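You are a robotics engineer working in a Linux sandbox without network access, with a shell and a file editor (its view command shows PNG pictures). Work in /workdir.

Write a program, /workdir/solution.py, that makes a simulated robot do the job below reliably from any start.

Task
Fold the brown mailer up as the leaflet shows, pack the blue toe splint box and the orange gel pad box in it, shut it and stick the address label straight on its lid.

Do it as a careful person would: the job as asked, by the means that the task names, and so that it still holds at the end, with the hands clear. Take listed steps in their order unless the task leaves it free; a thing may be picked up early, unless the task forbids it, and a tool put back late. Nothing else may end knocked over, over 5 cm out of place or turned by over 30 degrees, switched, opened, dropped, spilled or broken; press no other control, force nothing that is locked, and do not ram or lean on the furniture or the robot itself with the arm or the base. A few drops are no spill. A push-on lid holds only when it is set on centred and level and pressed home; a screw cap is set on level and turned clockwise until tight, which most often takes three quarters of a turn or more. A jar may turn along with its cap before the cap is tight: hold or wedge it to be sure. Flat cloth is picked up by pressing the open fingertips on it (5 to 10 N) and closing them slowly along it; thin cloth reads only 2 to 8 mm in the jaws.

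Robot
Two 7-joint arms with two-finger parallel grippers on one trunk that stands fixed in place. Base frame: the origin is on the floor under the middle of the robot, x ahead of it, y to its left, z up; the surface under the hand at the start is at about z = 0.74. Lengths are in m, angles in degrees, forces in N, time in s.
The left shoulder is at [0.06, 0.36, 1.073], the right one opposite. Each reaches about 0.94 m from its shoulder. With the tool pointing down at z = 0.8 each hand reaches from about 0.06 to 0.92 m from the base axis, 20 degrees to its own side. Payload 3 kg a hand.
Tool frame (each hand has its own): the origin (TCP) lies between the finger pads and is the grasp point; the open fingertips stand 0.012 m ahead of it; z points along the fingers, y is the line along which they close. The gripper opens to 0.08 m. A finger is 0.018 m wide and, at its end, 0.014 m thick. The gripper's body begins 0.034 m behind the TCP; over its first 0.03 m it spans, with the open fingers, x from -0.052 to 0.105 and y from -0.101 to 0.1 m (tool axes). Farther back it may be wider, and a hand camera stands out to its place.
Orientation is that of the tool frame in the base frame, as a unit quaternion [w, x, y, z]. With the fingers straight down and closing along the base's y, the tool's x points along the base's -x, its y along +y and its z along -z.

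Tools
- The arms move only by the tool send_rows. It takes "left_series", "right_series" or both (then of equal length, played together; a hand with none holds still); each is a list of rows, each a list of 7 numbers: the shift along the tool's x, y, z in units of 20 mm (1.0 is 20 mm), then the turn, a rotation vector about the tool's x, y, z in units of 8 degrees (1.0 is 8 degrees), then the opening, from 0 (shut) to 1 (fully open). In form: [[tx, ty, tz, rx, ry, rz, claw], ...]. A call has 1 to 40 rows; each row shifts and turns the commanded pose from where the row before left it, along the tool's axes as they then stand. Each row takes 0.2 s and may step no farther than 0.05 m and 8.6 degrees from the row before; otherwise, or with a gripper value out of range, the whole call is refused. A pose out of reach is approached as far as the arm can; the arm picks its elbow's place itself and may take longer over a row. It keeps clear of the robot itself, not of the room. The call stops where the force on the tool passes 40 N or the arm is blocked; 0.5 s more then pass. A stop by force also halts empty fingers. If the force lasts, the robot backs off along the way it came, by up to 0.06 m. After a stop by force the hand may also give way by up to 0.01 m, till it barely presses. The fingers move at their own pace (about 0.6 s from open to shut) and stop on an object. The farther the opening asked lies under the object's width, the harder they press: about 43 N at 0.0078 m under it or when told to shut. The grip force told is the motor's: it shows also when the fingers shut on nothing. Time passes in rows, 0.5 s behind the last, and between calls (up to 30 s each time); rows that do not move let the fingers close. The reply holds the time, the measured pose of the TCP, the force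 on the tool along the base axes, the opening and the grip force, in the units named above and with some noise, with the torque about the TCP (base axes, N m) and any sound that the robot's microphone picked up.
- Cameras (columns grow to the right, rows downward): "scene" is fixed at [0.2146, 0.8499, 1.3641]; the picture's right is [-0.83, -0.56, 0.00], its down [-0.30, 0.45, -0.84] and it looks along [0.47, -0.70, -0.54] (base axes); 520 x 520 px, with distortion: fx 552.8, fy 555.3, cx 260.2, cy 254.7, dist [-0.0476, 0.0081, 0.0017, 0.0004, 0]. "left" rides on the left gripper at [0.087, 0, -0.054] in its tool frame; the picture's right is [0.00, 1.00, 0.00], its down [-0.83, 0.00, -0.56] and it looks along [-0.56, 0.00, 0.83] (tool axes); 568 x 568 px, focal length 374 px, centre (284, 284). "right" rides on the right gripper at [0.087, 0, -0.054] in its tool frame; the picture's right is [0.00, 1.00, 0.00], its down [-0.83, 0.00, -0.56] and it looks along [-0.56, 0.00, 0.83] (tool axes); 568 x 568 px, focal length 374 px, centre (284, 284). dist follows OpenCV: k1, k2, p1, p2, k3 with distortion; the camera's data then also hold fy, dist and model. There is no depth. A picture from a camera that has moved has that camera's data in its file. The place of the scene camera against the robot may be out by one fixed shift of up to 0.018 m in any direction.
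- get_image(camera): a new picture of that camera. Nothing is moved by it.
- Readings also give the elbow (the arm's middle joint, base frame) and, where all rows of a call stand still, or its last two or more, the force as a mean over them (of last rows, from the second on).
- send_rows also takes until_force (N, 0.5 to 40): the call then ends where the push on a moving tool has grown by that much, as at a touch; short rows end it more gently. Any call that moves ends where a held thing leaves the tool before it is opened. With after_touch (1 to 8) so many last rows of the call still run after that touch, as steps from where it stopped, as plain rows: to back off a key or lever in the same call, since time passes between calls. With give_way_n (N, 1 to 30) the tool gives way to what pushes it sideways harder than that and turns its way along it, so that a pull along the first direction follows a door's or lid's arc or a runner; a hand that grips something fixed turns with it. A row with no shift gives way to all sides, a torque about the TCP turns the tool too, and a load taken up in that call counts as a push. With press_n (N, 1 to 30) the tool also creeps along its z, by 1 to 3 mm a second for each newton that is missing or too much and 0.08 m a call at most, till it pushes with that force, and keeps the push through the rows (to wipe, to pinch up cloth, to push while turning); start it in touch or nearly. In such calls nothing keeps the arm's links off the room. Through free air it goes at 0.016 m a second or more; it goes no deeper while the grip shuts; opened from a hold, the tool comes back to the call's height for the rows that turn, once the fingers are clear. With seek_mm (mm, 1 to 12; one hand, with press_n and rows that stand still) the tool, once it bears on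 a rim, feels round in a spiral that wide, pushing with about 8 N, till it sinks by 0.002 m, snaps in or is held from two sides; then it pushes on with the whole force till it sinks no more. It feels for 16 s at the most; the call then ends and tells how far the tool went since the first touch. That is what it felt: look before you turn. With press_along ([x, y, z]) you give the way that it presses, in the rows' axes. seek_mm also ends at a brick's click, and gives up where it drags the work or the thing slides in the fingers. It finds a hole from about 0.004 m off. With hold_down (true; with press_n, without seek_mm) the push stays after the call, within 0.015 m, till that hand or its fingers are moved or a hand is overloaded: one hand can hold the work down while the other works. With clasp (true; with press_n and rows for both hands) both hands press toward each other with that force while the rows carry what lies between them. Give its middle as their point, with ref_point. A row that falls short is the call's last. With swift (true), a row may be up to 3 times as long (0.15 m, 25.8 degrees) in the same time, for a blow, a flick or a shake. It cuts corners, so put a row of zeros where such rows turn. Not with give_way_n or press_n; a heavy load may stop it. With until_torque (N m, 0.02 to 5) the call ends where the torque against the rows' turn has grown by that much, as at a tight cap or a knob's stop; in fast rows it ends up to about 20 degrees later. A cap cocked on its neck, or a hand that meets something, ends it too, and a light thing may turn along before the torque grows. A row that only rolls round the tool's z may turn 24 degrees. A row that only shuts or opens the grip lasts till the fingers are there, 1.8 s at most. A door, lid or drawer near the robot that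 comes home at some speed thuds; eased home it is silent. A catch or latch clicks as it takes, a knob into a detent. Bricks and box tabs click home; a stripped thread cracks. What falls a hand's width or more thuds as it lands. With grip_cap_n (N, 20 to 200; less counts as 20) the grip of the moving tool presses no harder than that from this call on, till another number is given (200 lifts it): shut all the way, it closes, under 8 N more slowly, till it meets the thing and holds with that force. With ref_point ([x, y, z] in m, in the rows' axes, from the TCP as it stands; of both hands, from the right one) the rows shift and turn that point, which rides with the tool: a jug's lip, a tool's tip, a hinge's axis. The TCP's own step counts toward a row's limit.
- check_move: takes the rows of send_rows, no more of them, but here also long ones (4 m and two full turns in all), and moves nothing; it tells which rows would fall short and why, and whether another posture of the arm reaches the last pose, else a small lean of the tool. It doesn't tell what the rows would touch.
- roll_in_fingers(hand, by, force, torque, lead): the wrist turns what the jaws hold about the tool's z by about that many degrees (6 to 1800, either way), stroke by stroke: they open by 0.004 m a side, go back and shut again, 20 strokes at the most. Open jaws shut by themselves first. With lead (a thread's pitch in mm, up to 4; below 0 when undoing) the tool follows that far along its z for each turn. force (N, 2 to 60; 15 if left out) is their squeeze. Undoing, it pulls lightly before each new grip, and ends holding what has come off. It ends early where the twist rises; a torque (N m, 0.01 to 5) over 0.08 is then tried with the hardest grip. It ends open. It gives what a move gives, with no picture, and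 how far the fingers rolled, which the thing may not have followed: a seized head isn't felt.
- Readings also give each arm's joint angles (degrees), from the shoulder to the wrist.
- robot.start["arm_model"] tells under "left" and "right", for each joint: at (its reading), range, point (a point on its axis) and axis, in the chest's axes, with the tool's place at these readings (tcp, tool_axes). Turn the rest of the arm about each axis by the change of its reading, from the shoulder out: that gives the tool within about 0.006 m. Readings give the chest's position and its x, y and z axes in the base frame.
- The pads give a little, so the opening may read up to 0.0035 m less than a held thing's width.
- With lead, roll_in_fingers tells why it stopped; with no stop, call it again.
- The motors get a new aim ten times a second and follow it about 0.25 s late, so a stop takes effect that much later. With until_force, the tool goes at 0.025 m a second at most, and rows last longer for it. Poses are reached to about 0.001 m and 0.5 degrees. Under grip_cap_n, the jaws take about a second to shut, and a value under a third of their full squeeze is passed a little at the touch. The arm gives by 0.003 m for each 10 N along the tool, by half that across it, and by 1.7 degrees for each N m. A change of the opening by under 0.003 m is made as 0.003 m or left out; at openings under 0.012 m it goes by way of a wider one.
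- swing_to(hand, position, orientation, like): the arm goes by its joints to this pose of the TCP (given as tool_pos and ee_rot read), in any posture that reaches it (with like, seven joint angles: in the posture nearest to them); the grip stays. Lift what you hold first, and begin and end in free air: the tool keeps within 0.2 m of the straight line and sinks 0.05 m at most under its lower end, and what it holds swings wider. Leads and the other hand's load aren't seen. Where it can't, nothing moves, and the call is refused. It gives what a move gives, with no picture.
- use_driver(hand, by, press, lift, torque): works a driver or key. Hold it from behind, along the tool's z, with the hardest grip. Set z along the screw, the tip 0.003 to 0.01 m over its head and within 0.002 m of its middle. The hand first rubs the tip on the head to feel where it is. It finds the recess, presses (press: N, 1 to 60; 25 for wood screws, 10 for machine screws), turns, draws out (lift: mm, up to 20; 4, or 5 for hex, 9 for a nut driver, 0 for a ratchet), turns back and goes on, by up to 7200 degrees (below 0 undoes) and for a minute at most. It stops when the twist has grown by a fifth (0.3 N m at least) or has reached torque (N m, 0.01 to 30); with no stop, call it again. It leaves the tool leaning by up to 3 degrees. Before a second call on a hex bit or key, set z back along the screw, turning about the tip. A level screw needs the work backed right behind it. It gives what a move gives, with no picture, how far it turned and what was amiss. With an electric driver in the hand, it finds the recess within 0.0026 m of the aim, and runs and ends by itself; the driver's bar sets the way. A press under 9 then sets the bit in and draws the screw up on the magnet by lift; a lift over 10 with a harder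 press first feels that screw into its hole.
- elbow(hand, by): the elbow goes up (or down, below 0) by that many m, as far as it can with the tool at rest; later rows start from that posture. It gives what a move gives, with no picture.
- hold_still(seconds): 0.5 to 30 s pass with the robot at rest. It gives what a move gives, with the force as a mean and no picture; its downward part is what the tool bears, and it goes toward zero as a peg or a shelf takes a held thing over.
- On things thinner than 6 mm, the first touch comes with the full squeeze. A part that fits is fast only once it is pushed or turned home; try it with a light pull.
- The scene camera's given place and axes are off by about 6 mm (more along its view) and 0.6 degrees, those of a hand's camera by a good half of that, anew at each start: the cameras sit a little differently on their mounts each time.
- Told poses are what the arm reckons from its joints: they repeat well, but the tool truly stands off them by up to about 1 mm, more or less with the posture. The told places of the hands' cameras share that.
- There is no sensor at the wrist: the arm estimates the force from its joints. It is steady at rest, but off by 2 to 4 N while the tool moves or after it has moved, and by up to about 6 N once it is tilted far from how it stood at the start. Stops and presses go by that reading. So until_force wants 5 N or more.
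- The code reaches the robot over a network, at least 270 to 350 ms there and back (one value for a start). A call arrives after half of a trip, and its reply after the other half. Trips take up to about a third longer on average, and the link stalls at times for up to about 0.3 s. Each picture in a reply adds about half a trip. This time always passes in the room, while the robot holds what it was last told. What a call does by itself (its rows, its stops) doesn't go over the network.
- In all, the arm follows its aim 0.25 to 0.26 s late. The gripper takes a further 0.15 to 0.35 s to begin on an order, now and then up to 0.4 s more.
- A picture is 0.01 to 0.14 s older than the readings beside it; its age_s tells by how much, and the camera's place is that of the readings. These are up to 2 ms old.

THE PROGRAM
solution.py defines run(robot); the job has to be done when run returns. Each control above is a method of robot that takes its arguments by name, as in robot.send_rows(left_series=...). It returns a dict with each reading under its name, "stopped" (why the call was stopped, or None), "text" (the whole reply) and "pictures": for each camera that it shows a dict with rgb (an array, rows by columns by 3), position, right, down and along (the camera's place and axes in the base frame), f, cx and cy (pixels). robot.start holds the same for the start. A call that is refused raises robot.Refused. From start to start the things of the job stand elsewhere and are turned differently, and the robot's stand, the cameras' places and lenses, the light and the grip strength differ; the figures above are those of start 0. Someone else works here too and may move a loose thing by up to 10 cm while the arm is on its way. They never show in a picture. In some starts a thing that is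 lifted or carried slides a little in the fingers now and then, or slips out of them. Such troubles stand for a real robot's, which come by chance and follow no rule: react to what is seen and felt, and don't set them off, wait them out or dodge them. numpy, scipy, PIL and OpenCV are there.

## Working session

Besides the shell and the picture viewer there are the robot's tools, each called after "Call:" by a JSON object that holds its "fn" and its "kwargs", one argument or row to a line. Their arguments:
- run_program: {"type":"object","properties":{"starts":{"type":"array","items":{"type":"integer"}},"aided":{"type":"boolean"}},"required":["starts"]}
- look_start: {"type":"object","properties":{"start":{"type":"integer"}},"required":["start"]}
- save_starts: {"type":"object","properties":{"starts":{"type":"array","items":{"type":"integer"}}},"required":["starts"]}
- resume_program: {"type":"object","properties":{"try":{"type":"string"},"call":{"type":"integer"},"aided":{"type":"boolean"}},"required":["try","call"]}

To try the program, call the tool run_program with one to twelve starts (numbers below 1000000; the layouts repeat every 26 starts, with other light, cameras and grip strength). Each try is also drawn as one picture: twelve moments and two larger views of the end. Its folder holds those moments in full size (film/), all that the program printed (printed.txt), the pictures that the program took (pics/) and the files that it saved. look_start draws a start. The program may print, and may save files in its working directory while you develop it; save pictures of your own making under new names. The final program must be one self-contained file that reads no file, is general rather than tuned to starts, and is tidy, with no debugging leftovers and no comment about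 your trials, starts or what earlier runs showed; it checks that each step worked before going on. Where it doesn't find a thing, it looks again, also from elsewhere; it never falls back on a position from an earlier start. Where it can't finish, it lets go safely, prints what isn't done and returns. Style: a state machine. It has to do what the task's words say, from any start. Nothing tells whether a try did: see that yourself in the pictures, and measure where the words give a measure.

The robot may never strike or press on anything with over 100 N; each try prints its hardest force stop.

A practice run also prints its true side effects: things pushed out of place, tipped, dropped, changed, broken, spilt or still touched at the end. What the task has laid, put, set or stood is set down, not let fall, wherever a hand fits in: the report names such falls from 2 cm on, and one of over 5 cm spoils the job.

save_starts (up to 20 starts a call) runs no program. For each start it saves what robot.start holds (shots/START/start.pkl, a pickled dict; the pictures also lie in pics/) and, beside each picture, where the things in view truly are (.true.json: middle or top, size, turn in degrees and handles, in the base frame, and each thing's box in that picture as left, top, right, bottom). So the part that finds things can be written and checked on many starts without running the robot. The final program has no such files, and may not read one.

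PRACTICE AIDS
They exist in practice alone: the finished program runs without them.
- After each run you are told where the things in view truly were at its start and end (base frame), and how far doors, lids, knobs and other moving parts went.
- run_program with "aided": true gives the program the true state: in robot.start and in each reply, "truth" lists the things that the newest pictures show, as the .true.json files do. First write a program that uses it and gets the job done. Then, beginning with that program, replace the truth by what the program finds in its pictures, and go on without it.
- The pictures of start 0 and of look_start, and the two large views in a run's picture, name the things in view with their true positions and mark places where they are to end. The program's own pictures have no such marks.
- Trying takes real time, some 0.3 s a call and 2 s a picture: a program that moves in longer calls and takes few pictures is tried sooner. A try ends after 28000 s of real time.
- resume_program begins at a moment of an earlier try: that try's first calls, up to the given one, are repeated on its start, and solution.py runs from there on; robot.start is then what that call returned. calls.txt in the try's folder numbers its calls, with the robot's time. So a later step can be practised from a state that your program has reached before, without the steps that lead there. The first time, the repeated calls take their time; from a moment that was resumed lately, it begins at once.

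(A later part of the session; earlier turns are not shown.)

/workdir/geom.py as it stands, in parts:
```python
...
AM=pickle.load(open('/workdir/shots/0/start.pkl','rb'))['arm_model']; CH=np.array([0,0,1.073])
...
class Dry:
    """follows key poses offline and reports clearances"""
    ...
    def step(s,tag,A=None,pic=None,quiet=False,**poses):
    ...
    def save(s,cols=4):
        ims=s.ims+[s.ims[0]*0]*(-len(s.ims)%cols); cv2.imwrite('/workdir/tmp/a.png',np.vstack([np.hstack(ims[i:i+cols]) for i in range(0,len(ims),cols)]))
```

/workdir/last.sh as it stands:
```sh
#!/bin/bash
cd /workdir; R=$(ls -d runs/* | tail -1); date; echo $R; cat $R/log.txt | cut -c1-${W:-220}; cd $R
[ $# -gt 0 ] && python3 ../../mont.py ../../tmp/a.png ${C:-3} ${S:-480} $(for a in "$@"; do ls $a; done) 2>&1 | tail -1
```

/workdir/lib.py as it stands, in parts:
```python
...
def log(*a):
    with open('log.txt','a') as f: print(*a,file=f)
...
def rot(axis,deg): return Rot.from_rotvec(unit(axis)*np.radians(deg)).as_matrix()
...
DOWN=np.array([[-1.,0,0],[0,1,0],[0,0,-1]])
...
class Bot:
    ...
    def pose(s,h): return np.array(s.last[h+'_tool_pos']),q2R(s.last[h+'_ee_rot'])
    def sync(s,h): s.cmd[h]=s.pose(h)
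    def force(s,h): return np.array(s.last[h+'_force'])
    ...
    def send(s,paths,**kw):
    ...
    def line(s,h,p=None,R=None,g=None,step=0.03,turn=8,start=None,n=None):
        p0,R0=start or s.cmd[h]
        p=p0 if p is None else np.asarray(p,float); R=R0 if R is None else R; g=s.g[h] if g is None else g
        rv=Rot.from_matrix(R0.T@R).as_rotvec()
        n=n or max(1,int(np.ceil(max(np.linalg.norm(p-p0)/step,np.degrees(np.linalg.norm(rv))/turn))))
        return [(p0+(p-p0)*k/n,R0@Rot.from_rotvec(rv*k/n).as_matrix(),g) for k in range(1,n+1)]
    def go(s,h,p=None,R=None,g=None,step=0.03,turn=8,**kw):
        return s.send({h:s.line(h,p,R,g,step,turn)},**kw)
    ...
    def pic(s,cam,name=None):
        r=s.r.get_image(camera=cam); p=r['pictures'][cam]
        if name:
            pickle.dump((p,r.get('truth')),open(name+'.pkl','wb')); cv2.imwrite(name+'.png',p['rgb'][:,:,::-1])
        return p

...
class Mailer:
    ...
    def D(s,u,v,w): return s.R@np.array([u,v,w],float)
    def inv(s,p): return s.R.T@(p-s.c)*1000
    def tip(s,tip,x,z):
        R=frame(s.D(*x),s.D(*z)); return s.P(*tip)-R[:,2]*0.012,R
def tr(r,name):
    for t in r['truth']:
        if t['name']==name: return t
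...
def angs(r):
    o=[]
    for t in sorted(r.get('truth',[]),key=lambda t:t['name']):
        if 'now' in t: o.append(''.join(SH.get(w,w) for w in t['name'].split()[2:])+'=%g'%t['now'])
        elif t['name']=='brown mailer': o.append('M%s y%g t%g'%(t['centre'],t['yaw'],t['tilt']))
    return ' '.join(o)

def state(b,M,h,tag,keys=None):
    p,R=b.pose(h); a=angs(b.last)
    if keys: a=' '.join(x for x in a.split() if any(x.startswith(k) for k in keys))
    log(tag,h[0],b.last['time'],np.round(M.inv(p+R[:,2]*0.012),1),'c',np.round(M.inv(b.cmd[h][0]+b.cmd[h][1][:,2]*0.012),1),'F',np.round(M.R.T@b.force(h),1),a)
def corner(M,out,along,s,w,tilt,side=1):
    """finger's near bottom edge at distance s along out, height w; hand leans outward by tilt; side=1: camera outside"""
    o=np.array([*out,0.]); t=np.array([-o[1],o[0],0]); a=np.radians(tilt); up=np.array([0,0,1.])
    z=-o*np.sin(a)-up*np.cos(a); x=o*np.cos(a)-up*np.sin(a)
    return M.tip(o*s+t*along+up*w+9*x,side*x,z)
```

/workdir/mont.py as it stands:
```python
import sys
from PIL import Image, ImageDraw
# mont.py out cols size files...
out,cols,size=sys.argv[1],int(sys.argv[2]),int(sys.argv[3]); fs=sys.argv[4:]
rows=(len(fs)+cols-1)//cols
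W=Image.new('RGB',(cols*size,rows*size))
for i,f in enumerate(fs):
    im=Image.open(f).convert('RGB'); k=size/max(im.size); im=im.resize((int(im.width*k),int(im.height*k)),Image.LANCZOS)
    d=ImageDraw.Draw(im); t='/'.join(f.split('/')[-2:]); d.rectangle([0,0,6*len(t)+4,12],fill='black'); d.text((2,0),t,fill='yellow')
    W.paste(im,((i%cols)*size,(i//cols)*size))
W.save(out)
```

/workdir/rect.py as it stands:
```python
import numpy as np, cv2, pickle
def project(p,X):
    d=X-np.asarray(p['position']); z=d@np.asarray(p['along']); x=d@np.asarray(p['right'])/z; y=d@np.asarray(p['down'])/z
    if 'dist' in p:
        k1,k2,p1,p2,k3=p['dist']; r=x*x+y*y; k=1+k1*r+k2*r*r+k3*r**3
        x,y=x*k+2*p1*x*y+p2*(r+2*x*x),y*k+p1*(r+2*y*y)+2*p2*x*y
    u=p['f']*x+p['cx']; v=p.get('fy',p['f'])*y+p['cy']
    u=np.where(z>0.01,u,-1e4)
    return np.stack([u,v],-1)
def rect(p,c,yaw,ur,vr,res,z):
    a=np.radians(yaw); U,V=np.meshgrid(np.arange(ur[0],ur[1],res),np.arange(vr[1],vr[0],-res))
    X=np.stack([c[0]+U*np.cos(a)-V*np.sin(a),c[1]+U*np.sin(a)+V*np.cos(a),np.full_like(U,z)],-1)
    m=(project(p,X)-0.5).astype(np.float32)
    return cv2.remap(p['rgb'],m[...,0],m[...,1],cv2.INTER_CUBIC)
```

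```bash
cd /workdir && ./last.sh
```

```text
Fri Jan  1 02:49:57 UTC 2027
runs/017_start9
0 l 37.9 [-60.1  28.2   5.6] c [-60.1  28.2   5.6] F [-3.1  0.6  9.7] M[0.418, t0 fW=0 LfE=0 RfE=0
0 r 37.9 [245.6 -34.1   4.5] c [245.6 -34.1   4.5] F [-0.  -1.6  0.7] M[0.418, t0 fW=0 LfE=0 RfE=0
press l 52.4 [ 0.1 24.8  6.9] c [ 0.1 24.8  6.9] F [-5.7 -1.6 16.3] M[0.418, t0 fW=0 LfE=0 RfE=0
at30 r 59.2 [  29.5 -109.5   21.1] c [  28.  -107.    20.4] F [ 1.8 -6.  -1.5] M[0.423, t4 fW=21.7 LfE=0 RfE=0
   l 59.2 [ 0.1 28.5  8.7] c [ 0.1 24.8  6.9] F [-7.4  4.7 17.5] M[0.423,
off r 60.9 [  29.3 -113.9   -9.3] c [  28.  -112.   -10.5] F [ 0.1 -4.5 -0.3] M[0.423, t0 fW=7.3 LfE=0 RfE=0
at90 r 64.1 [ 28.9 -68.3  47.2] c [ 28.  -66.2  45.7] F [-0.7 -4.3 -0.6] M[0.423, t0 fW=81.9 LfE=0 RfE=0
   l 64.1 [ 0.4 28.1  6.7] c [ 0.1 24.8  6.9] F [-4.5  3.1 18.6] M[0.423,
off r 66.6 [  29.4 -110.9   14.4] c [  28.  -110.3   12.7] F [-1.  -1.5 -0.1] M[0.423, t0 fW=39.6 LfE=0 RfE=0
at120 r 69.8 [ 29.7 -43.6  41.8] c [ 28. -42.  40.] F [-1.5 -3.7  0.7] M[0.423, t0 fW=111.8 LfE=0 RfE=0
   l 69.8 [ 0.4 28.1  6.7] c [ 0.1 24.8  6.9] F [-4.8  3.  19.7] M[0.423,
press l 75.8 [  0.9 157.4   6.5] c [  0.9 157.4   6.5] F [-4.3 -2.2 18.4] M[0.47, t0 fW=57.4 LfE=0 RfE=0 tuck=0
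off r 76.8 [ 29.3 -46.9  43.6] c [ 28.  -45.7  41.8] F [-0.8 -0.2 -0.6] M[0.47, t0 fW=55.3 LfE=0 RfE=0 tuck=0
at140 r 78.5 [ 29.6 -30.4  32.5] c [ 28.  -29.3  30.7] F [-1.2 -1.7 -0.6] M[0.47, t0 fW=67.7 LfE=0 RfE=0 tuck=0
   l 78.5 [  0.9 157.4   6.5] c [  0.9 157.4   6.5] F [-4.4 -2.2 18.3] M[0.47,
off r 81.5 [  29.3 -100.8   32.2] c [ 28.  -99.7  30.6] F [-0.7 -0.3  0.4] M[0.47, t0 fW=55.3 LfE=0 RfE=0 tuck=0
SHORT right hand out of reach, approached as far as the arm can row 14 (row 14: the arm would meet the other arm; short by 0.005 m and 4.0 degrees)
```

```bash
cd /workdir && cat > d1.py <<'E'
from geom import *; from lib import *
M=Mailer([0.418,0.049],-89); D=Dry(M,0.40)
R=lambda *t: (*corner(M,(0,-1),40,*t),0); L=lambda *t: (*M.tip(t,(0,1,0),(-0.2,-0.5,-1))[:1],M.tip(t,(0,1,0),(0.15,-0.5,-1))[1],0)
L=lambda *t: (*M.tip(t,(0,1,0),(0.15,-0.5,-1)),0)
def P(th,r=48):
    a=np.radians(th); return R(56.5+r*np.cos(a)+1.5*np.sin(a),max(1.5+r*np.sin(a)-1.5*np.cos(a),14 if th>90 else -99),25)
D.step('hold',left=L(-15,0,7))
D.step('under',right=R(120,-15,25),pic=(-20,25))
for th in (0,30,60,90): D.step(th,{'fW':th},right=P(th),pic=(-20,25) if th==90 else None)
D.step('hold',left=L(-15,30,7))
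for th in (130,160,175): D.step(th,{'fW':th},right=P(th),pic=(-20,25) if th>150 else None)
D.save()
print(AM['left']['range'],AM['right']['range'])
E
python3 d1.py; python3 - <<'E'
import json,glob
for i in range(13):
    T={}
    for f in glob.glob(f'/workdir/shots/{i}/pics/*.true.json'):
        d=json.load(open(f)); d=d if isinstance(d,list) else d.get('things',d)
        for t in d: T[t['name']]=t
    o=[]
    for n in ('brown mailer','blue toe splint box','orange gel pad box','label feeder','leaflet'):
        t=T.get(n); o.append('%s %s %s'%(n[:4],t['centre'][:2],t['yaw']) if t else n[:4]+' -')
    print(i,' | '.join(o))
E
```

```text
hold l UNREACHED 219 | L:pad/base-1 pad-/table+1 J102,77,-72,122,87,96,119
under AA -17 | L:pad/base-1 pad-/table+1 | R: J111,42,-42,150,-14,-10,91
0 AA -13 | L:pad/base-1 pad-/table+1 | R:pad/fW-8 J110,39,-43,150,-11,-8,86
30 AA -38 | L:pad/base-1 pad-/table+1 | R:pad/fW-7 J113,35,-46,152,-9,-6,81
60 AA -57 | L:pad/base-1 pad-/table+1 | R:pad/fW-1 fing/fW+5 J112,32,-49,152,-7,-4,77
90 AA -63 | L:pad/base-1 pad-/table+1 | R:pad/fW+1 J109,32,-48,150,-7,-3,73
hold l UNREACHED 220 | AA -65 | L:pad/base-1 pad-/table+1 J97,79,-73,117,87,97,119 | R:pad/fW+1
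130 AA -62 | L:pad/base-1 pad-/table+1 | R:pad/fW+1 J100,34,-44,146,-7,-4,70
160 AA -48 | L:pad/base-1 pad-/table+1 | R:pad/fW-1 J94,37,-39,143,-5,-6,68
175 HH body/block 24 | AA -46 | L:pad/base-1 pad-/table+1 | R:pad/base+4 pad/fW+1 J93,38,-38,143,-4,-7,67
[[-164.0, 164.0], [-99.0, 99.0], [-164.0, 164.0], [6.0, 174.0], [-164.0, 164.0], [-33.0, 179.0], [-209.0, 119.0]] [[-164.0, 164.0], [-99.0, 99.0], [-164.0, 164.0], [6.0, 174.0], [-164.0, 164.0], [-33.0, 179.0], [-209.0, 119.0]]
0 brow [0.694, 0.113] 80.0 | blue [0.656, 0.538] -137.0 | oran [0.532, 0.385] 79.0 | labe [0.801, -0.135] -103.0 | leaf -
1 brow [0.643, 0.233] -163.0 | blue [0.581, 0.517] -83.0 | oran [0.679, 0.519] -63.0 | labe - | leaf -
2 brow [0.518, 0.101] -105.0 | blue [0.509, 0.435] -101.0 | oran [0.677, 0.452] 94.0 | labe - | leaf -
3 brow [0.599, -0.007] -60.0 | blue [0.705, 0.279] 32.0 | oran [0.504, 0.389] -125.0 | labe - | leaf -
4 brow [0.572, -0.092] -81.0 | blue [0.551, 0.206] -96.0 | oran [0.777, 0.248] 157.0 | labe - | leaf -
5 brow [0.534, 0.105] -126.0 | blue [0.542, 0.38] -178.0 | oran [0.688, 0.383] -164.0 | labe [0.602, -0.292] -54.0 | leaf -
6 brow [0.719, 0.047] 95.0 | blue [0.546, 0.271] -33.0 | oran [0.773, 0.339] 51.0 | labe [0.766, -0.306] -58.0 | leaf -
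7 brow [0.639, 0.002] -8.0 | blue [0.618, 0.373] 10.0 | oran [0.491, 0.326] 107.0 | labe [0.555, -0.288] -118.0 | leaf -
8 brow [0.62, 0.112] -167.0 | blue [0.563, 0.429] 107.0 | oran [0.801, 0.289] 56.0 | labe [0.643, -0.282] -103.0 | leaf -
9 brow [0.536, 0.162] -81.0 | blue [0.604, 0.457] 46.0 | oran [0.804, 0.395] 15.0 | labe [0.755, -0.172] -58.0 | leaf -
10 brow [0.539, 0.107] -85.0 | blue [0.55, 0.437] 19.0 | oran [0.754, 0.361] -117.0 | labe - | leaf -
11 brow [0.574, 0.065] 86.0 | blue [0.658, 0.56] 75.0 | oran [0.675, 0.332] -163.0 | labe - | leaf -
12 brow [0.62, 0.03] -56.0 | blue [0.496, 0.373] 87.0 | oran [0.709, 0.339] 144.0 | labe [0.731, -0.323] -65.0 | leaf -
```

```bash
cd /workdir && cat > solution.py <<'E'
import sys,os,time; sys.path.insert(0,'/workdir')
from lib import *
def run(robot):
    b=Bot(robot); m=tr(b.last,'brown mailer'); M=Mailer(m['centre'],m['yaw'])
    K=['fW','M','t','RfE','LfE']
    def st(h,tag,k=K): state(b,M,h,tag,k)
    R=lambda *t: corner(M,(0,-1),40,*t); L=lambda *t: M.tip(t,(0,1,0),(0,-0.5,-1))
    def up(h,z):
        p,Q=b.pose(h); b.sync(h); b.go(h,np.r_[p[:2],max(z,p[2])])
    def hold(v):
        b.go('left',*L(-12,v,10),step=0.015)
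        b.send({'left':b.line('left',n=4)},press_n=20,hold_down=True,press_along=[float(x) for x in b.cmd['left'][1].T@[0,0,-1]]); st('left','press'); log(b.last['left_joint angles'])
    up('left',0.85); up('right',0.85)
    b.go('right',*R(160,100,25),g=0)
    b.go('left',*L(-12,0,60),g=0)
    hold(-5)
    def P(th,r=48):
        a=np.radians(th); return R(56.5+r*np.cos(a)+1.5*np.sin(a),max(1.5+r*np.sin(a)-1.5*np.cos(a),0) if th>90 else 1.5+r*np.sin(a)-1.5*np.cos(a),25)
    def arc(a,c):
        n=max(1,int(abs(c-a)/8)); b.send({'right':[(*P(t),0) for t in np.linspace(a,c,n+1)[1:]]})
    b.go('right',*R(126,20,25),step=0.02); b.go('right',*R(124,-15,25),step=0.01);  b.go('right',*P(-12),step=0.01)
    cur=-12
    for th,hd,back in ((80,0,25),(140,0,45),(160,0,55),(172,0,55),(172,0,55),(172,20,55),(177,0,55),(177,20,55)):
        arc(cur,th); st('right','at%d'%th); st('left','  ',['M'])
        if hd: b.last=robot.hold_still(seconds=hd); st('right','held')
        arc(th,back); cur=back; st('right','off')
        if th==80:
            b.sync('left'); b.go('left',*L(-12,-5,20)); b.go('left',*L(-12,28,20)); hold(28)
    b.last=robot.hold_still(seconds=15); st('right','waited')
    b.pic('right','p00')
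E
```

```text
(no output)
```

Call:
{"fn": "resume_program", "kwargs": {
  "try": "009_start9",
  "call": 21,
  "aided": true
}}

```text
start 9: the program crashed; ended at 137 s after 29 calls; force stops 1, the hardest at 40 N; side effects: parcel is still touched; parcel front is still touched; picture: runs/018_start9/film.png
truly, at the start (base frame, m): brown mailer middle [0.536, 0.162, 0.741], turned -81.0 degrees; blue toe splint box middle [0.604, 0.457, 0.749], turned 46.0 degrees; brown mailer inside top [0.54, 0.163, 0.743], turned -81.0 degrees; orange gel pad box middle [0.804, 0.395, 0.748], turned 15.0 degrees; address label middle [0.719, -0.194, 0.815], turned -58.0 degrees; brown mailer left inner wall middle [0.507, 0.351, 0.741], turned to 0.0 degrees (shut 90.0, open 0.0); brown mailer left wall top middle [0.512, 0.318, 0.741], turned to 0.0 degrees (shut 90.0, open 0.0); brown mailer left outer wall middle [0.517, 0.285, 0.741], turned to -0.0 degrees (shut 90.0, open 0.0); brown mailer left back ear middle [0.603, 0.289, 0.741], turned to 0.0 degrees (shut 90.0, open 0.0); brown mailer left front ear middle [0.434, 0.263, 0.741], turned to -0.0 degrees (shut 90.0, open 0.0); brown mailer right inner wall middle [0.565, -0.027, 0.741], turned to 0.0 degrees (shut 90.0, open 0.0); brown mailer right wall top middle [0.56, 0.006, 0.741], turned to 0.0 degrees (shut 90.0, open 0.0); brown mailer right outer wall middle [0.555, 0.04, 0.741], turned to -0.0 degrees (shut 90.0, open 0.0); brown mailer right back ear middle [0.638, 0.062, 0.741], turned to 0.0 degrees (shut 90.0, open 0.0); brown mailer left lid wing middle [0.691, 0.292, 0.741], turned to 0.0 degrees (shut 90.0, open 0.0); label feeder middle [0.755, -0.172, 0.777], turned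 -58.0 degrees
truly, at the end (base frame, m): brown mailer middle [0.427, 0.048, 0.741], turned -86.0 degrees; brown mailer inside top [0.431, 0.048, 0.743], turned -86.0 degrees; orange gel pad box middle [0.804, 0.395, 0.748], turned 15.0 degrees; address label middle [0.719, -0.194, 0.815], turned -58.0 degrees; brown mailer front wall middle [0.397, 0.046, 0.755], turned to 153.7 degrees (shut 90.0, open 0.0); brown mailer back wall middle [0.514, 0.053, 0.742], turned to 0.0 degrees (shut 90.0, open 0.0); brown mailer right front ear middle [0.394, -0.058, 0.773], turned to -57.7 degrees (shut 90.0, open 0.0); brown mailer right outer wall middle [0.434, -0.076, 0.742], turned to 0.0 degrees (shut 90.0, open 0.0); brown mailer left front ear middle [0.381, 0.148, 0.773], turned to -58.2 degrees (shut 90.0, open 0.0); brown mailer left outer wall middle [0.419, 0.172, 0.742], turned to 0.0 degrees (shut 90.0, open 0.0); brown mailer left back ear middle [0.505, 0.168, 0.742], turned to 0.1 degrees (shut 90.0, open 0.0); brown mailer right wall top middle [0.437, -0.11, 0.742], turned to -0.0 degrees (shut 90.0, open 0.0); brown mailer right back ear middle [0.519, -0.062, 0.742], turned to 0.0 degrees (shut 90.0, open 0.0); brown mailer left wall top middle [0.417, 0.205, 0.742], turned to -0.0 degrees (shut 90.0, open 0.0); brown mailer lid middle [0.599, 0.058, 0.742], turned to -0.0 degrees (shut 90.0, open 0.0); brown mailer right inner wall middle [0.439, -0.143, 0.742], turned to 0.0 degrees (shut 90.0, open 0.0)
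truly, parts that move: brown mailer left inner wall turns from 90 (shut) to 0 (open) degrees: 0 at the start, 0 to 0 on the way, 0 at the end; brown mailer left wall top turns from 90 (shut) to 0 (open) degrees: 0 at the start, 0 to 0 on the way, -0 at the end; brown mailer left outer wall turns from 90 (shut) to 0 (open) degrees: -0 at the start, -0 to -0 on the way, 0 at the end; brown mailer left back ear turns from 90 (shut) to 0 (open) degrees: 0 at the start, 0 to 0.1 on the way, 0.1 at the end; brown mailer left front ear turns from 90 (shut) to 0 (open) degrees: -0 at the start, -70.6 to -0 on the way, -58.2 at the end; brown mailer right inner wall turns from 90 (shut) to 0 (open) degrees: 0 at the start, 0 to 0 on the way, 0 at the end; brown mailer right wall top turns from 90 (shut) to 0 (open) degrees: 0 at the start, 0 to 0 on the way, -0 at the end; brown mailer right outer wall turns from 90 (shut) to 0 (open) degrees: -0 at the start, -0 to -0 on the way, 0 at the end
Traceback (most recent call last):
  File "solution.py", line 24, in run
    arc(cur,th); st('right','at%d'%th); st('left','  ',['M'])
    ~~~^^^^^^^^
  File "solution.py", line 20, in arc
    n=max(1,int(abs(c-a)/8)); b.send({'right':[(*P(t),0) for t in np.linspace(a,c,n+1)[1:]]})
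                              ~~~~~~^^^^^^^^^^^^^^^^^^^^^^^^^^^^^^^^^^^^^^^^^^^^^^^^^^^^^^^^^
  File "/workdir/lib.py", line 50, in send
    if 'until_force' not in kw or 'limit' in s.last['stopped']: raise Halt(s.last['stopped'])
                                                                ^^^^^^^^^^^^^^^^^^^^^^^^^^^^^
lib.Halt: stopped in row 15 (right hand): the force on the tool passed its limit at 40 N (the readings are from after the stop); the commanded pose is now the measured one
```

```bash
cd /workdir && ./last.sh
```

```text
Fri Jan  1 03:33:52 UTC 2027
runs/018_start9
press l 52.6 [-11.7  -5.    6.9] c [-11.7  -5.    6.9] F [-5.9 -1.2 18.8] M[0.418, t0 fW=0 LfE=0 RfE=0
[-27.7, 60.8, 59.4, 122.7, -45.4, 58.1, -116.0]
at80 r 60.7 [ 41.6 -76.7  45.8] c [ 40.  -74.5  44.7] F [-0.4 -5.  -0.8] M[0.422, t0 fW=72.2 LfE=0 RfE=0
   l 60.7 [-11.3  -2.1   6.7] c [-11.7  -5.    6.9] F [-4.2  4.4 19.9] M[0.422,
off r 62.8 [  41.1 -109.5   17.2] c [  40.  -108.8   16.6] F [-0.5 -0.2 -0.1] M[0.422, t0 fW=34.5 LfE=0 RfE=0
press l 67.7 [-12.4  25.1   6.8] c [-12.4  25.1   6.8] F [-4.7 -3.4 20. ] M[0.421, t0 fW=34.4 LfE=0 RfE=0
[-26.3, 61.8, 58.6, 117.6, -44.0, 60.7, -118.9]
at140 r 71.7 [ 40.1 -30.4  33.3] c [ 40.  -28.9  29.7] F [-3.  -2.5  2.6] M[0.425, t0 fW=127.6 LfE=0 RfE=0
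   l 71.7 [-12.2  27.1   6.7] c [-12.4  25.1   6.8] F [-4.3  0.6 21. ] M[0.425,
off r 74.7 [  41.  -100.5   31.5] c [ 40.  -99.7  30.6] F [-1.5 -0.4  0.2] M[0.425, t0 fW=64.5 LfE=0 RfE=0
at160 r 78.4 [ 40.8 -22.   24.1] c [ 40.  -20.1  15.5] F [ 1.1 -7.6 19.6] M[0.425, t0 fW=143.4 LfE=-15.6 RfE=-15.6
   l 78.4 [-12.2  27.1   6.7] c [-12.4  25.1   6.8] F [-4.7  0.9 20.7] M[0.425,
off r 81.9 [ 41.2 -94.9  37.5] c [ 40.  -93.4  36.2] F [-0.7 -0.9  0.2] M[0.425, t0 fW=74.1 LfE=-7 RfE=-7
at172 r 85.5 [ 41.  -19.6  20. ] c [ 40.  -17.3   5.9] F [ 3.2 -6.3 31. ] M[0.425, t0 fW=149.6 LfE=-33.3 RfE=-33.3
   l 85.5 [-12.2  27.1   6.8] c [-12.4  25.1   6.8] F [-1.9  0.9 19.7] M[0.425,
off r 89.2 [ 41.2 -94.   37.1] c [ 40.  -93.4  36.2] F [-0.3 -1.1  0.8] M[0.425, t0 fW=81.3 LfE=-25.1 RfE=-25.1
at172 r 92.9 [ 41.2 -18.7  17. ] c [ 40.  -17.3   5.9] F [ 0.7 -4.3 22.8] M[0.425, t0 fW=154.3 LfE=-53.8 RfE=-53.8
   l 92.9 [-12.1  27.2   6.7] c [-12.4  25.1   6.8] F [-1.8  0.6 20.9] M[0.425,
off r 96.5 [ 41.4 -94.1  37. ] c [ 40.  -93.4  36.2] F [-0.5 -0.6  0.6] M[0.425, t0 fW=85.3 LfE=-29 RfE=-29
at172 r 100.2 [ 40.8 -18.8  16.1] c [ 40.  -17.3   5.9] F [ 1.2 -3.5 21.7] M[0.425, t0 fW=155.5 LfE=-58.6 RfE=-58.6
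   l 100.2 [-12.1  27.2   6.8] c [-12.4  25.1   6.8] F [-1.7  0.7 20.2] M[0.425,
held r 121.0 [ 41.1 -18.4  15.1] c [ 40.  -17.3   5.9] F [ 0.9 -1.3 20.5] M[0.425, t0 fW=157.9 LfE=-68.6 RfE=-66.6
off r 124.7 [ 40.8 -94.7  37.2] c [ 40.  -93.4  36.2] F [-0.4  0.1  0.3] M[0.425, t0 fW=94.6 LfE=-38.9 RfE=-37.6
at177 r 128.6 [ 41.5 -18.6  14.6] c [ 40.  -16.8   1.7] F [ 2.2 -5.1 29.5] M[0.425, t0 fW=158.7 LfE=-70.6 RfE=-66.8
   l 128.6 [-12.1  27.3   6.8] c [-12.4  25.1   6.8] F [-1.5  1.5 20.1] M[0.425,
off r 132.4 [ 41.9 -94.   37.6] c [ 40.  -93.4  36.2] F [-0.9 -0.5  1. ] M[0.425, t0 fW=94.8 LfE=-39.4 RfE=-37.7
STOP stopped in row 15 (right hand): the force on the tool passed its limit at 4
```

```bash
cd /workdir && python3 - <<'E'
import json,glob
S={}
for i in range(13):
    for f in glob.glob(f'/workdir/shots/{i}/pics/*.true.json'):
        d=json.load(open(f)); d=d if isinstance(d,list) else d.get('things',d)
        for t in d: S.setdefault(t['name'],set()).add(tuple(t.get('size',())))
for k,v in S.items(): print(k,sorted(v)[:4],len(v))
E
cat > solution.py <<'E'
import sys,os,time; sys.path.insert(0,'/workdir')
from lib import *
def run(robot):
    b=Bot(robot)
    def get():
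        m=tr(b.last,'brown mailer'); return Mailer(m['centre'],m['yaw'])
    M=get(); h='left'
    b.go('right',[0.5,-0.35,1.05])
    b.go(h,M.P(0,30,80),rot([0,0,1],0)@DOWN,g=1)
    b.go(h,M.P(0,30,20),step=0.015)
    for F,sp,d,a in ((8,0.01,(-0.04,0),0),(15,0.01,(0.04,0),0),(25,0.01,(-0.04,0),0),(25,0.003,(0.04,0),0),(25,0.01,(0,-0.04),0),(15,0.003,(0,0.04),0),(25,0.01,(0,0),16),(15,0.01,(0,0),-16),(25,0.02,(-0.06,-0.04),-12)):
        b.send({h:b.line(h,n=4)},press_n=F); M=get(); p,R=b.pose(h)
        b.send({h:b.line(h,p+[*d,0],rot([0,0,1],a)@R,step=sp,turn=3)},press_n=F)
        N=get(); q,Q=b.pose(h)
        log(F,sp,d,a,'hand',np.round((q-p)*1000,1),'slip',np.round(N.inv(q)-M.inv(p),1),'dyaw',N.yaw-M.yaw,'F',b.force(h),b.last['time'])
    b.go(h,b.pose(h)[0]+[0,0,0.02])
E
```

```text
brown mailer [(0.186, 0.113, 0.003)] 1
blue toe splint box [(0.105, 0.048, 0.018)] 1
brown mailer inside [(0.142, 0.086)] 1
orange gel pad box [(0.085, 0.05, 0.017)] 1
address label [(0.06, 0.08, 0.0)] 1
label feeder [(0.12, 0.118, 0.075)] 1
brown mailer left inner wall [()] 1
brown mailer left wall top [()] 1
brown mailer left outer wall [()] 1
brown mailer left front ear [()] 1
brown mailer left back ear [()] 1
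brown mailer right lid wing [()] 1
brown mailer tuck flap [()] 1
brown mailer lid [()] 1
brown mailer left lid wing [()] 1
brown mailer right back ear [()] 1
brown mailer right front ear [()] 1
brown mailer front wall [()] 1
brown mailer right wall top [()] 1
brown mailer right inner wall [()] 1
brown mailer right outer wall [()] 1
brown mailer back wall [()] 1
```

Call:
{"fn": "run_program", "kwargs": {
  "starts": [8],
  "aided": true
}}

```text
start 8: the program crashed; ended at 29 s after 13 calls; force stops 1, the hardest at 40 N; side effects: parcel is still touched; parcel back is still touched; picture: runs/019_start8/film.png
truly, at the start (base frame, m): brown mailer middle [0.62, 0.112, 0.741], turned -167.0 degrees; blue toe splint box middle [0.563, 0.429, 0.749], turned 107.0 degrees; brown mailer inside top [0.621, 0.108, 0.743], turned -167.0 degrees; orange gel pad box middle [0.801, 0.289, 0.748], turned 56.0 degrees; address label middle [0.601, -0.273, 0.815], turned -103.0 degrees; label feeder middle [0.643, -0.282, 0.777], turned -103.0 degrees; brown mailer right lid wing middle [0.556, -0.08, 0.741], turned to 0.0 degrees (shut 90.0, open 0.0); brown mailer tuck flap middle [0.676, -0.136, 0.741], turned to -0.0 degrees (shut 90.0, open 0.0); brown mailer right front ear middle [0.489, 0.17, 0.741], turned to -0.0 degrees (shut 90.0, open 0.0); brown mailer front wall middle [0.601, 0.197, 0.741], turned to 0.0 degrees (shut 90.0, open 0.0); brown mailer lid middle [0.658, -0.056, 0.741], turned to -0.0 degrees (shut 90.0, open 0.0); brown mailer right back ear middle [0.527, 0.003, 0.741], turned to 0.0 degrees (shut 90.0, open 0.0); brown mailer back wall middle [0.639, 0.027, 0.741], turned to -0.0 degrees (shut 90.0, open 0.0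); brown mailer left lid wing middle [0.76, -0.034, 0.741], turned to 0.0 degrees (shut 90.0, open 0.0); brown mailer left front ear middle [0.713, 0.221, 0.741], turned to -0.0 degrees (shut 90.0, open 0.0); brown mailer right outer wall middle [0.499, 0.085, 0.741], turned to -0.0 degrees (shut 90.0, open 0.0)
truly, at the end (base frame, m): brown mailer middle [0.631, 0.082, 0.741], turned -167.0 degrees; blue toe splint box middle [0.563, 0.429, 0.749], turned 107.0 degrees; brown mailer inside top [0.632, 0.078, 0.743], turned -167.0 degrees; orange gel pad box middle [0.801, 0.289, 0.748], turned 56.0 degrees; address label middle [0.601, -0.273, 0.815], turned -103.0 degrees; brown mailer back wall middle [0.651, -0.003, 0.741], turned to -0.0 degrees (shut 90.0, open 0.0); brown mailer front wall middle [0.612, 0.166, 0.742], turned to 0.0 degrees (shut 90.0, open 0.0); brown mailer right back ear middle [0.539, -0.028, 0.742], turned to 0.0 degrees (shut 90.0, open 0.0); brown mailer right outer wall middle [0.511, 0.054, 0.742], turned to 0.0 degrees (shut 90.0, open 0.0); brown mailer left back ear middle [0.763, 0.025, 0.742], turned to 0.1 degrees (shut 90.0, open 0.0); brown mailer left outer wall middle [0.752, 0.11, 0.742], turned to 0.0 degrees (shut 90.0, open 0.0); brown mailer lid middle [0.671, -0.086, 0.742], turned to 0.0 degrees (shut 90.0, open 0.0); brown mailer right wall top middle [0.478, 0.046, 0.742], turned to -0.0 degrees (shut 90.0, open 0.0); brown mailer right front ear middle [0.5, 0.139, 0.742], turned to 0.0 degrees (shut 90.0, open 0.0); brown mailer left wall top middle [0.785, 0.118, 0.742], turned to 0.0 degrees (shut 90.0, open 0.0); brown mailer left front ear middle [0.724, 0.192, 0.742], turned to 0.0 degrees (shut 90.0,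 open 0.0)
truly, parts that move: brown mailer right lid wing turns from 90 (shut) to 0 (open) degrees: 0 at the start, 0 to 0 on the way, 0 at the end; brown mailer tuck flap turns from 90 (shut) to 0 (open) degrees: -0 at the start, -0 to -0 on the way, -0 at the end; brown mailer right front ear turns from 90 (shut) to 0 (open) degrees: -0 at the start, -0 to -0 on the way, 0 at the end; brown mailer front wall turns from 90 (shut) to 0 (open) degrees: 0 at the start, 0 to 0 on the way, 0 at the end; brown mailer lid turns from 90 (shut) to 0 (open) degrees: -0 at the start, -0 to -0 on the way, 0 at the end; brown mailer right back ear turns from 90 (shut) to 0 (open) degrees: 0 at the start, 0 to 0 on the way, 0 at the end; brown mailer back wall turns from 90 (shut) to 0 (open) degrees: -0 at the start, -0 to -0 on the way, -0 at the end; brown mailer left lid wing turns from 90 (shut) to 0 (open) degrees: 0 at the start, 0 to 0 on the way, 0 at the end
Traceback (most recent call last):
  File "solution.py", line 13, in run
    b.send({h:b.line(h,p+[*d,0],rot([0,0,1],a)@R,step=sp,turn=3)},press_n=F)
    ~~~~~~^^^^^^^^^^^^^^^^^^^^^^^^^^^^^^^^^^^^^^^^^^^^^^^^^^^^^^^^^^^^^^^^^^
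  File "/workdir/lib.py", line 50, in send
    if 'until_force' not in kw or 'limit' in s.last['stopped']: raise Halt(s.last['stopped'])
                                                                ^^^^^^^^^^^^^^^^^^^^^^^^^^^^^
lib.Halt: stopped in row 4 (left hand): the force on the tool passed its limit at 40 N (the readings are from after the stop); the commanded pose is now the measured one
```

```bash
cd /workdir && ./last.sh
```

```text
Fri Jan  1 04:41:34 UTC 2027
runs/019_start8
8 0.01 (-0.04, 0) 0 hand [-38.2  -0.5   0.5] slip [ 9.8 -2.8  0.5] dyaw 0.0 F [1.7 1.2 5.1] 12.5
15 0.01 (0.04, 0) 0 hand [37.5 -1.4 -0.1] slip [-2.3  1.  -0.1] dyaw 0.0 F [-9.2  0.3 21.3] 16.0
25 0.01 (-0.04, 0) 0 hand [-31.8   0.8   0.1] slip [ 0.6 -1.   0.1] dyaw 0.0 F [ 9.4  4.  28.4] 19.5
25 0.003 (0.04, 0) 0 hand [32.8 -1.7  0.1] slip [ 0.1 -0.3  0.1] dyaw 0.0 F [-9.4 -0.5 23.8] 24.9
STOP stopped in row 4 (left hand): the force on the tool passed its limit at 40 
```

```bash
cd /workdir && cat > core.py <<'E'
import numpy as np, cv2, pickle
from scipy.spatial.transform import Rotation as Rot
from lib import log, angs, tr
TABLE=0.74
HANDS=('left','right')
UP=np.array([0,0,1.])
DOWN=np.diag([-1.,1,-1])
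def unit(v):
    v=np.asarray(v,float); return v/np.linalg.norm(v)
def turn(rv): return Rot.from_rotvec(np.radians(rv)).as_matrix()
def wrap(a,mid=0): return (a-mid+180)%360-180+mid
def cs(a): return np.array([np.cos(np.radians(a)),np.sin(np.radians(a))])
def attitude(spin,lean):
    return turn([-lean[1],lean[0],0])@turn([0,0,spin])@DOWN
def spin_lean(R):
    b=-R[:,2]; n=np.hypot(b[0],b[1]); lean=b[:2]/max(n,1e-9)*np.degrees(np.arctan2(n,b[2]))
    x=turn([lean[1],-lean[0],0])@R[:,0]
    return np.degrees(np.arctan2(-x[1],-x[0])),lean
SPIN_MID={'left':10,'right':80}
class Halt(Exception): pass
class Pose:
    """fingertip point, spin, lean, gap (mm)"""
    def __init__(s,tip,spin,lean=(0,0),gap=0): s.tip=np.array(tip,float); s.spin=spin; s.lean=np.array(lean,float); s.gap=gap; s.R=attitude(spin,s.lean); s.p=s.tip-0.012*s.R[:,2]
    def but(s,tip=None,spin=None,lean=None,gap=None,up=0):
        return Pose((s.tip if tip is None else np.asarray(tip))+UP*up,s.spin if spin is None else spin,s.lean if lean is None else lean,s.gap if gap is None else gap)
    def t(s): return (s.p,s.R,s.gap/80)
def between(a,b,step=0.03,swing=8,n=None):
    ang=np.hypot(b.spin-a.spin,np.linalg.norm(b.lean-a.lean))
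    n=n or max(1,int(np.ceil(max(np.linalg.norm(b.tip-a.tip)/step,ang/swing))))
    return [Pose(a.tip+(b.tip-a.tip)*k,a.spin+(b.spin-a.spin)*k,a.lean+(b.lean-a.lean)*k,a.gap+(b.gap-a.gap)*k) for k in np.arange(1,n+1)/n]
class Frame:
    def __init__(s,c,yaw,side=1):
        s.c=np.array([c[0],c[1],TABLE]); s.yaw=yaw; s.side=side; s.R=turn([0,0,yaw])@np.diag([side,1.,1])
    def at(s,u,v,w=0): return s.c+s.R@np.array([u,v,w])/1000
    def of(s,p): return s.R.T@(p-s.c)*1000
    def mirrored(s,side): return Frame(s.c,s.yaw,side)
    def pose(s,tip,cam,lean=(0,0),gap=0,edge=(0,0,0)):
        """cam: azimuth of the camera side; edge: offset (tool x, mirrored tool y, tool z; mm) of the point that is put at tip"""
        x=s.R[:2,:2]@cs(cam); q=Pose(s.at(*tip),np.degrees(np.arctan2(-x[1],-x[0])),s.R[:2,:2]@np.array(lean,float),gap)
        return q.but(q.tip-q.R@(np.array(edge)*[1,s.side,1])/1000)
class Arms:
    def __init__(s,robot):
        s.robot=robot; s.last=robot.start; s.aim={}
        for h in HANDS: s.aim[h]=s.measured(h)
    def measured(s,h):
        q=s.last[h+'_ee_rot']; R=Rot.from_quat([*q[1:],q[0]]).as_matrix(); spin,lean=spin_lean(R)
        return Pose(np.array(s.last[h+'_tool_pos'])+0.012*R[:,2],wrap(spin,s.aim[h].spin if h in s.aim else SPIN_MID[h]),lean,s.aim[h].gap if h in s.aim else (0 if s.last[h+'_grasp_force']>10 else s.last[h+'_opening']*1000))
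    def force(s,h): return np.array(s.last[h+'_force'])
    def rows(s,h,path):
        a=s.aim[h]; out=[]
        for b in path:
            out.append([float(x) for x in (*(a.R.T@(b.p-a.p)/0.02),*(np.degrees(Rot.from_matrix(a.R.T@b.R).as_rotvec())/8),np.clip(b.gap/80,0,1))]); a=b
        return out
    def send(s,paths,**kw):
        n=max(len(v) for v in paths.values())
        paths={h:list(v)+[v[-1]]*(n-len(v)) for h,v in paths.items()}
        for i in range(0,n,40):
            s.last=s.robot.send_rows(**{h+'_series':s.rows(h,v[i:i+40]) for h,v in paths.items()},**kw)
            short=[k for k in s.last if 'reach' in k]
            for l in s.last['text'].split('\n'):
                if not l.startswith(('left_','right_','chest','time','stopp','stops so','left joints','right joints')): log('  TEXT',l[:200])
            for h,v in paths.items():
                s.aim[h]=v[i:i+40][-1]
                if short or s.last['stopped'] or 'press_n' in kw: s.aim[h]=s.measured(h)
            if short: raise Halt(short[0])
            if s.last['stopped']:
                log('STOP',s.last['stopped'][:90])
                if 'limit' in s.last['stopped'] or not('until_force' in kw): raise Halt(s.last['stopped'])
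                return False
        return True
    def path(s,h,keys,step=0.03,swing=8,start=None):
        a=start or s.aim[h]; out=[]
        for b in keys if isinstance(keys,list) else [keys]:
            b=b.but(spin=wrap(b.spin,a.spin)); out+=between(a,b,step,swing); a=b
        return out
    def move(s,h,keys,step=0.03,swing=8,**kw): return s.send({h:s.path(h,keys,step,swing)},**kw)
    def route(s,h,to,height):
        a=s.aim[h]; z=TABLE+height/1000; to=to.but(spin=wrap(to.spin,SPIN_MID[h]))
        a1=a.but(up=max(0,z-a.tip[2])); b1=to.but(up=max(0,z-to.tip[2]))
        out=between(a,a1,0.035) if a1.tip[2]>a.tip[2]+1e-4 else []
        out+=between(a1,b1,0.04)
        return out+(between(b1,to,0.025) if b1.tip[2]>to.tip[2]+1e-4 else [])
    def travel(s,height=60,**to): return s.send({h:s.route(h,q,height) for h,q in to.items()})
    def press(s,h,force=18,n=4):
        s.send({h:[s.aim[h]]*n},press_n=force,hold_down=True,press_along=[float(x) for x in -s.aim[h].R[2]])
    def grip(s,h,gap,**kw): s.send({h:[s.aim[h].but(gap=gap)]},**kw)
    def wait(s,t): s.last=s.robot.hold_still(seconds=t)
    def pic(s,cam,name=None):
        r=s.robot.get_image(camera=cam); p=r['pictures'][cam]; s.seen=r
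        if name: pickle.dump((p,r.get('truth')),open(name+'.pkl','wb')); cv2.imwrite(name+'.png',p['rgb'][:,:,::-1])
        return p
def st(A,M,h,tag,keys=()):
    a=' '.join(x for x in angs(A.last).replace(', ',',').split() if x[0] in 'Myt' and x[:2]!='tu' or any(k in x for k in keys))
    log(tag,h[0],A.last['time'],np.round(M.of(A.measured(h).tip),1),'c',np.round(M.of(A.aim[h].tip),1),'F',np.round(M.R.T@A.force(h),1),'g',A.last[h+'_opening'],a)
E
cat > ops.py <<'E'
from core import *
def locate(A,side=None):
    m=tr(A.last,'brown mailer')
    if m is None: A.pic('scene'); m=tr(A.seen,'brown mailer')
    return Frame(m['centre'],m['yaw'],side or (1 if cs(m['yaw'])[0]<0 else -1))
def drag(A,h,c,yaw):
    for _ in range(4):
        M=locate(A,1); dy=wrap(yaw-M.yaw); N=Frame(c,yaw)
        log('drag',np.round((N.c-M.c)*1000),dy)
        if np.linalg.norm(N.c-M.c)<0.004 and abs(dy)<2: break
        if _==0:
            q=Pose(M.at(0,30,8),-dy/2,gap=80); A.travel(**{h:q}); A.press(h,15)
        a=A.measured(h); loc=M.of(a.tip); d=N.at(*loc)-a.tip
        A.move(h,Pose(a.tip+d+unit(d)*0.003,a.spin+dy,gap=80),step=0.012,swing=4,press_n=15)
    A.move(h,A.aim[h].but(up=0.02))
def hands_b(M): return ('left','right') if M.side==1 else ('right','left')
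def flap_pose(M,hinge,out,angle,u=72,r=48,lean=25):
    """near bottom edge of the shut fingers on the outer face of a flap hinged at v=hinge"""
    c,s=cs(angle)
    return M.pose((u,hinge+out*(r*c+1.5*s),1.5+r*s-1.5*c),90*out,(0,out*lean),0,edge=(-9,0,0))
def arc(f,a,b,step=8): return [f(t) for t in np.linspace(a,b,max(1,int(np.ceil(abs(b-a)/step)))+1)[1:]]
def tuck(A,M,deep=130):
    F,L=hands_b(M); P=lambda t,r=44: flap_pose(M,227,1,t,u=71,r=r)
    out=M.pose((71,292,-14),90,(0,25),0,edge=(-9,0,0))
    A.travel(**{F:M.pose((-5,152,12),-90,(0,-25),80),L:out.but(up=0.03)})
    A.press(F); st(A,M,F,'hold')
    A.move(L,[out,P(-16,48)],step=0.012)
    A.move(L,arc(P,-16,40)); st(A,M,L,'40',['tuck','lid='])
    A.move(L,arc(P,40,deep)); st(A,M,L,'deep',['tuck','lid='])
    A.move(L,arc(P,deep,40)); st(A,M,L,'off',['tuck','lid='])
def link_pose(M,th,phi,alpha,gap=0):
    h=np.array([56.5,1.5])+61.4*cs(th)+109.1*cs(phi)+19*cs(alpha)
    return M.pose((0,*h),0,(0,90-alpha),gap)
def back_wall(A,M):
    F,L=hands_b(M); K=['bW','lid=','tuck','bE']
    A.move(L,A.aim[L].but(tip=A.aim[L].tip+M.R@[0,0.015,0]))
    q=link_pose(M,0,0,70,36)
    A.travel(90,**{L:q.but(tip=q.tip-q.R[:,2]*0.05),F:M.pose((-5,-12,12),-90,(0,-25),80)})
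    A.press(F,20); A.move(L,q,step=0.012); A.grip(L,0); st(A,M,L,'pinched',K)
    def go(keys,tag):
        A.move(L,[link_pose(M,*k) for k in keys],step=0.006); st(A,M,L,tag,K); st(A,M,F,'   ')
    go([(0,0,50)],'rock')
    go([(20,-11,50),(30,-16,50)],'kink')
    go([(45,-15,65),(60,-5,75),(75,10,85),(90,25,90)],'90')
    go([(105,35,90),(120,42,90),(135,47,90),(145,50,90)],'145')
    go([(155,50,90)],'155')
    A.wait(20); st(A,M,L,'held',K)
    go([(135,42,90),(115,25,85),(100,5,70),(92,-10,55),(90,-22,50)],'lid down')
    A.wait(10); st(A,M,L,'held',K)
    go([(90,0,60),(88,28,90)],'lid up')
    A.grip(L,36); A.move(L,A.aim[L].but(up=0.05)); st(A,M,L,'free',K)
E
cat > d2.py <<'E'
from geom import Dry; import lib
from ops import *
M=Frame([0.455,0.06],180); D=Dry(lib.Mailer(M.c,M.yaw),0.40)
F,L='left','right'
D.step('hold',left=M.pose((-5,152,7),-90,(0,-25),80).t(),right=flap_pose(M,227,1,-16,71).t(),pic=(0,25))
for t in (40,90,130): D.step(t,{'tuck':t},right=flap_pose(M,227,1,t,71,44).t(),pic=(0,25) if t==130 else None)
D.step('hold',left=M.pose((-5,-12,7),-90,(0,-25),80).t())
for k in [(0,0,70),(0,0,50),(30,-16,50),(90,25,90),(140,47,90),(115,25,85),(90,-22,50)]:
    D.step(k,{'bW':k[0],'lid':k[1]-k[0],'tuck':k[2]-k[1]},right=link_pose(M,*k,3).t(),pic=(0,25) if k[0]>80 or k[0]==30 else None)
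D.save()
E
python3 d2.py; cat > solution.py <<'E'
import sys; sys.path.insert(0,'/workdir')
from ops import *
def run(robot):
    A=Arms(robot)
    A.travel(right=Pose([0.42,-0.35,0.95],60))
    drag(A,'left',(0.455,0.09),180)
    M=locate(A); tuck(A,M); M=locate(A); back_wall(A,M)
E
python3 - <<'E'
import pickle,sys; sys.path.insert(0,'/workdir')
import cv2,numpy as np
from rect import *
import inspect; print(inspect.getsource(rect))
E
```

```text
hold L:pad+/lid+0 pad-/lid+0 J29,40,22,120,46,6,-92 | R:pad/tuck-3 fing/tuck+1 fing-/table-4 J-18,30,38,149,94,6,-169
40 L:pad+/lid+0 pad-/lid+0 | R:pad/tuck-4 J-17,19,40,155,84,12,-152
90 L:pad+/lid+0 pad-/lid+0 | R:pad/tuck+0 J-12,16,41,155,83,12,-145
130 AA 19 | L:pad+/lid+0 pad-/lid+0 | R:pad/tuck+0 J-9,20,42,151,87,8,-147
hold L:pad+/base+1 pad-/base+1 J-1,34,36,137,57,3,-118 | R:pad/tuck+0
(0, 0, 70) L:pad+/base+1 pad-/base+1 | R:pad/tuck+0 fing/tuck+2 J13,22,14,144,67,14,-40
(0, 0, 50) L:pad+/base+1 pad-/base+1 | R:pad/tuck+0 fing/tuck+2 body/table-14 J-1,25,17,142,85,32,-67
(30, -16, 50) L:pad+/base+1 pad-/base+1 | R:pad/tuck+0 fing/tuck+2 body/table-14 J-0,25,17,142,86,31,-67
(90, 25, 90) L:pad+/base+1 pad-/base+1 | R:pad/tuck+0 fing/tuck+2 J38,7,-4,142,1,30,33
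(140, 47, 90) HH wrist/body 17 | AA -16 | L:pad+/base+1 pad-/base+1 | R:pad/tuck+0 fing/tuck+2 J42,11,-2,134,1,35,40
(115, 25, 85) L:pad+/base+1 pad-/base+1 | R:pad/tuck+0 fing/tuck+2 J37,9,-1,142,9,27,28
(90, -22, 50) L:pad+/base+1 pad-/base+1 | R:pad/tuck+0 fing/tuck+2 J6,23,19,140,89,29,-62
def rect(p,c,yaw,ur,vr,res,z):
    a=np.radians(yaw); U,V=np.meshgrid(np.arange(ur[0],ur[1],res),np.arange(vr[1],vr[0],-res))
    X=np.stack([c[0]+U*np.cos(a)-V*np.sin(a),c[1]+U*np.sin(a)+V*np.cos(a),np.full_like(U,z)],-1)
    m=(project(p,X)-0.5).astype(np.float32)
    return cv2.remap(p['rgb'],m[...,0],m[...,1],cv2.INTER_CUBIC)
```

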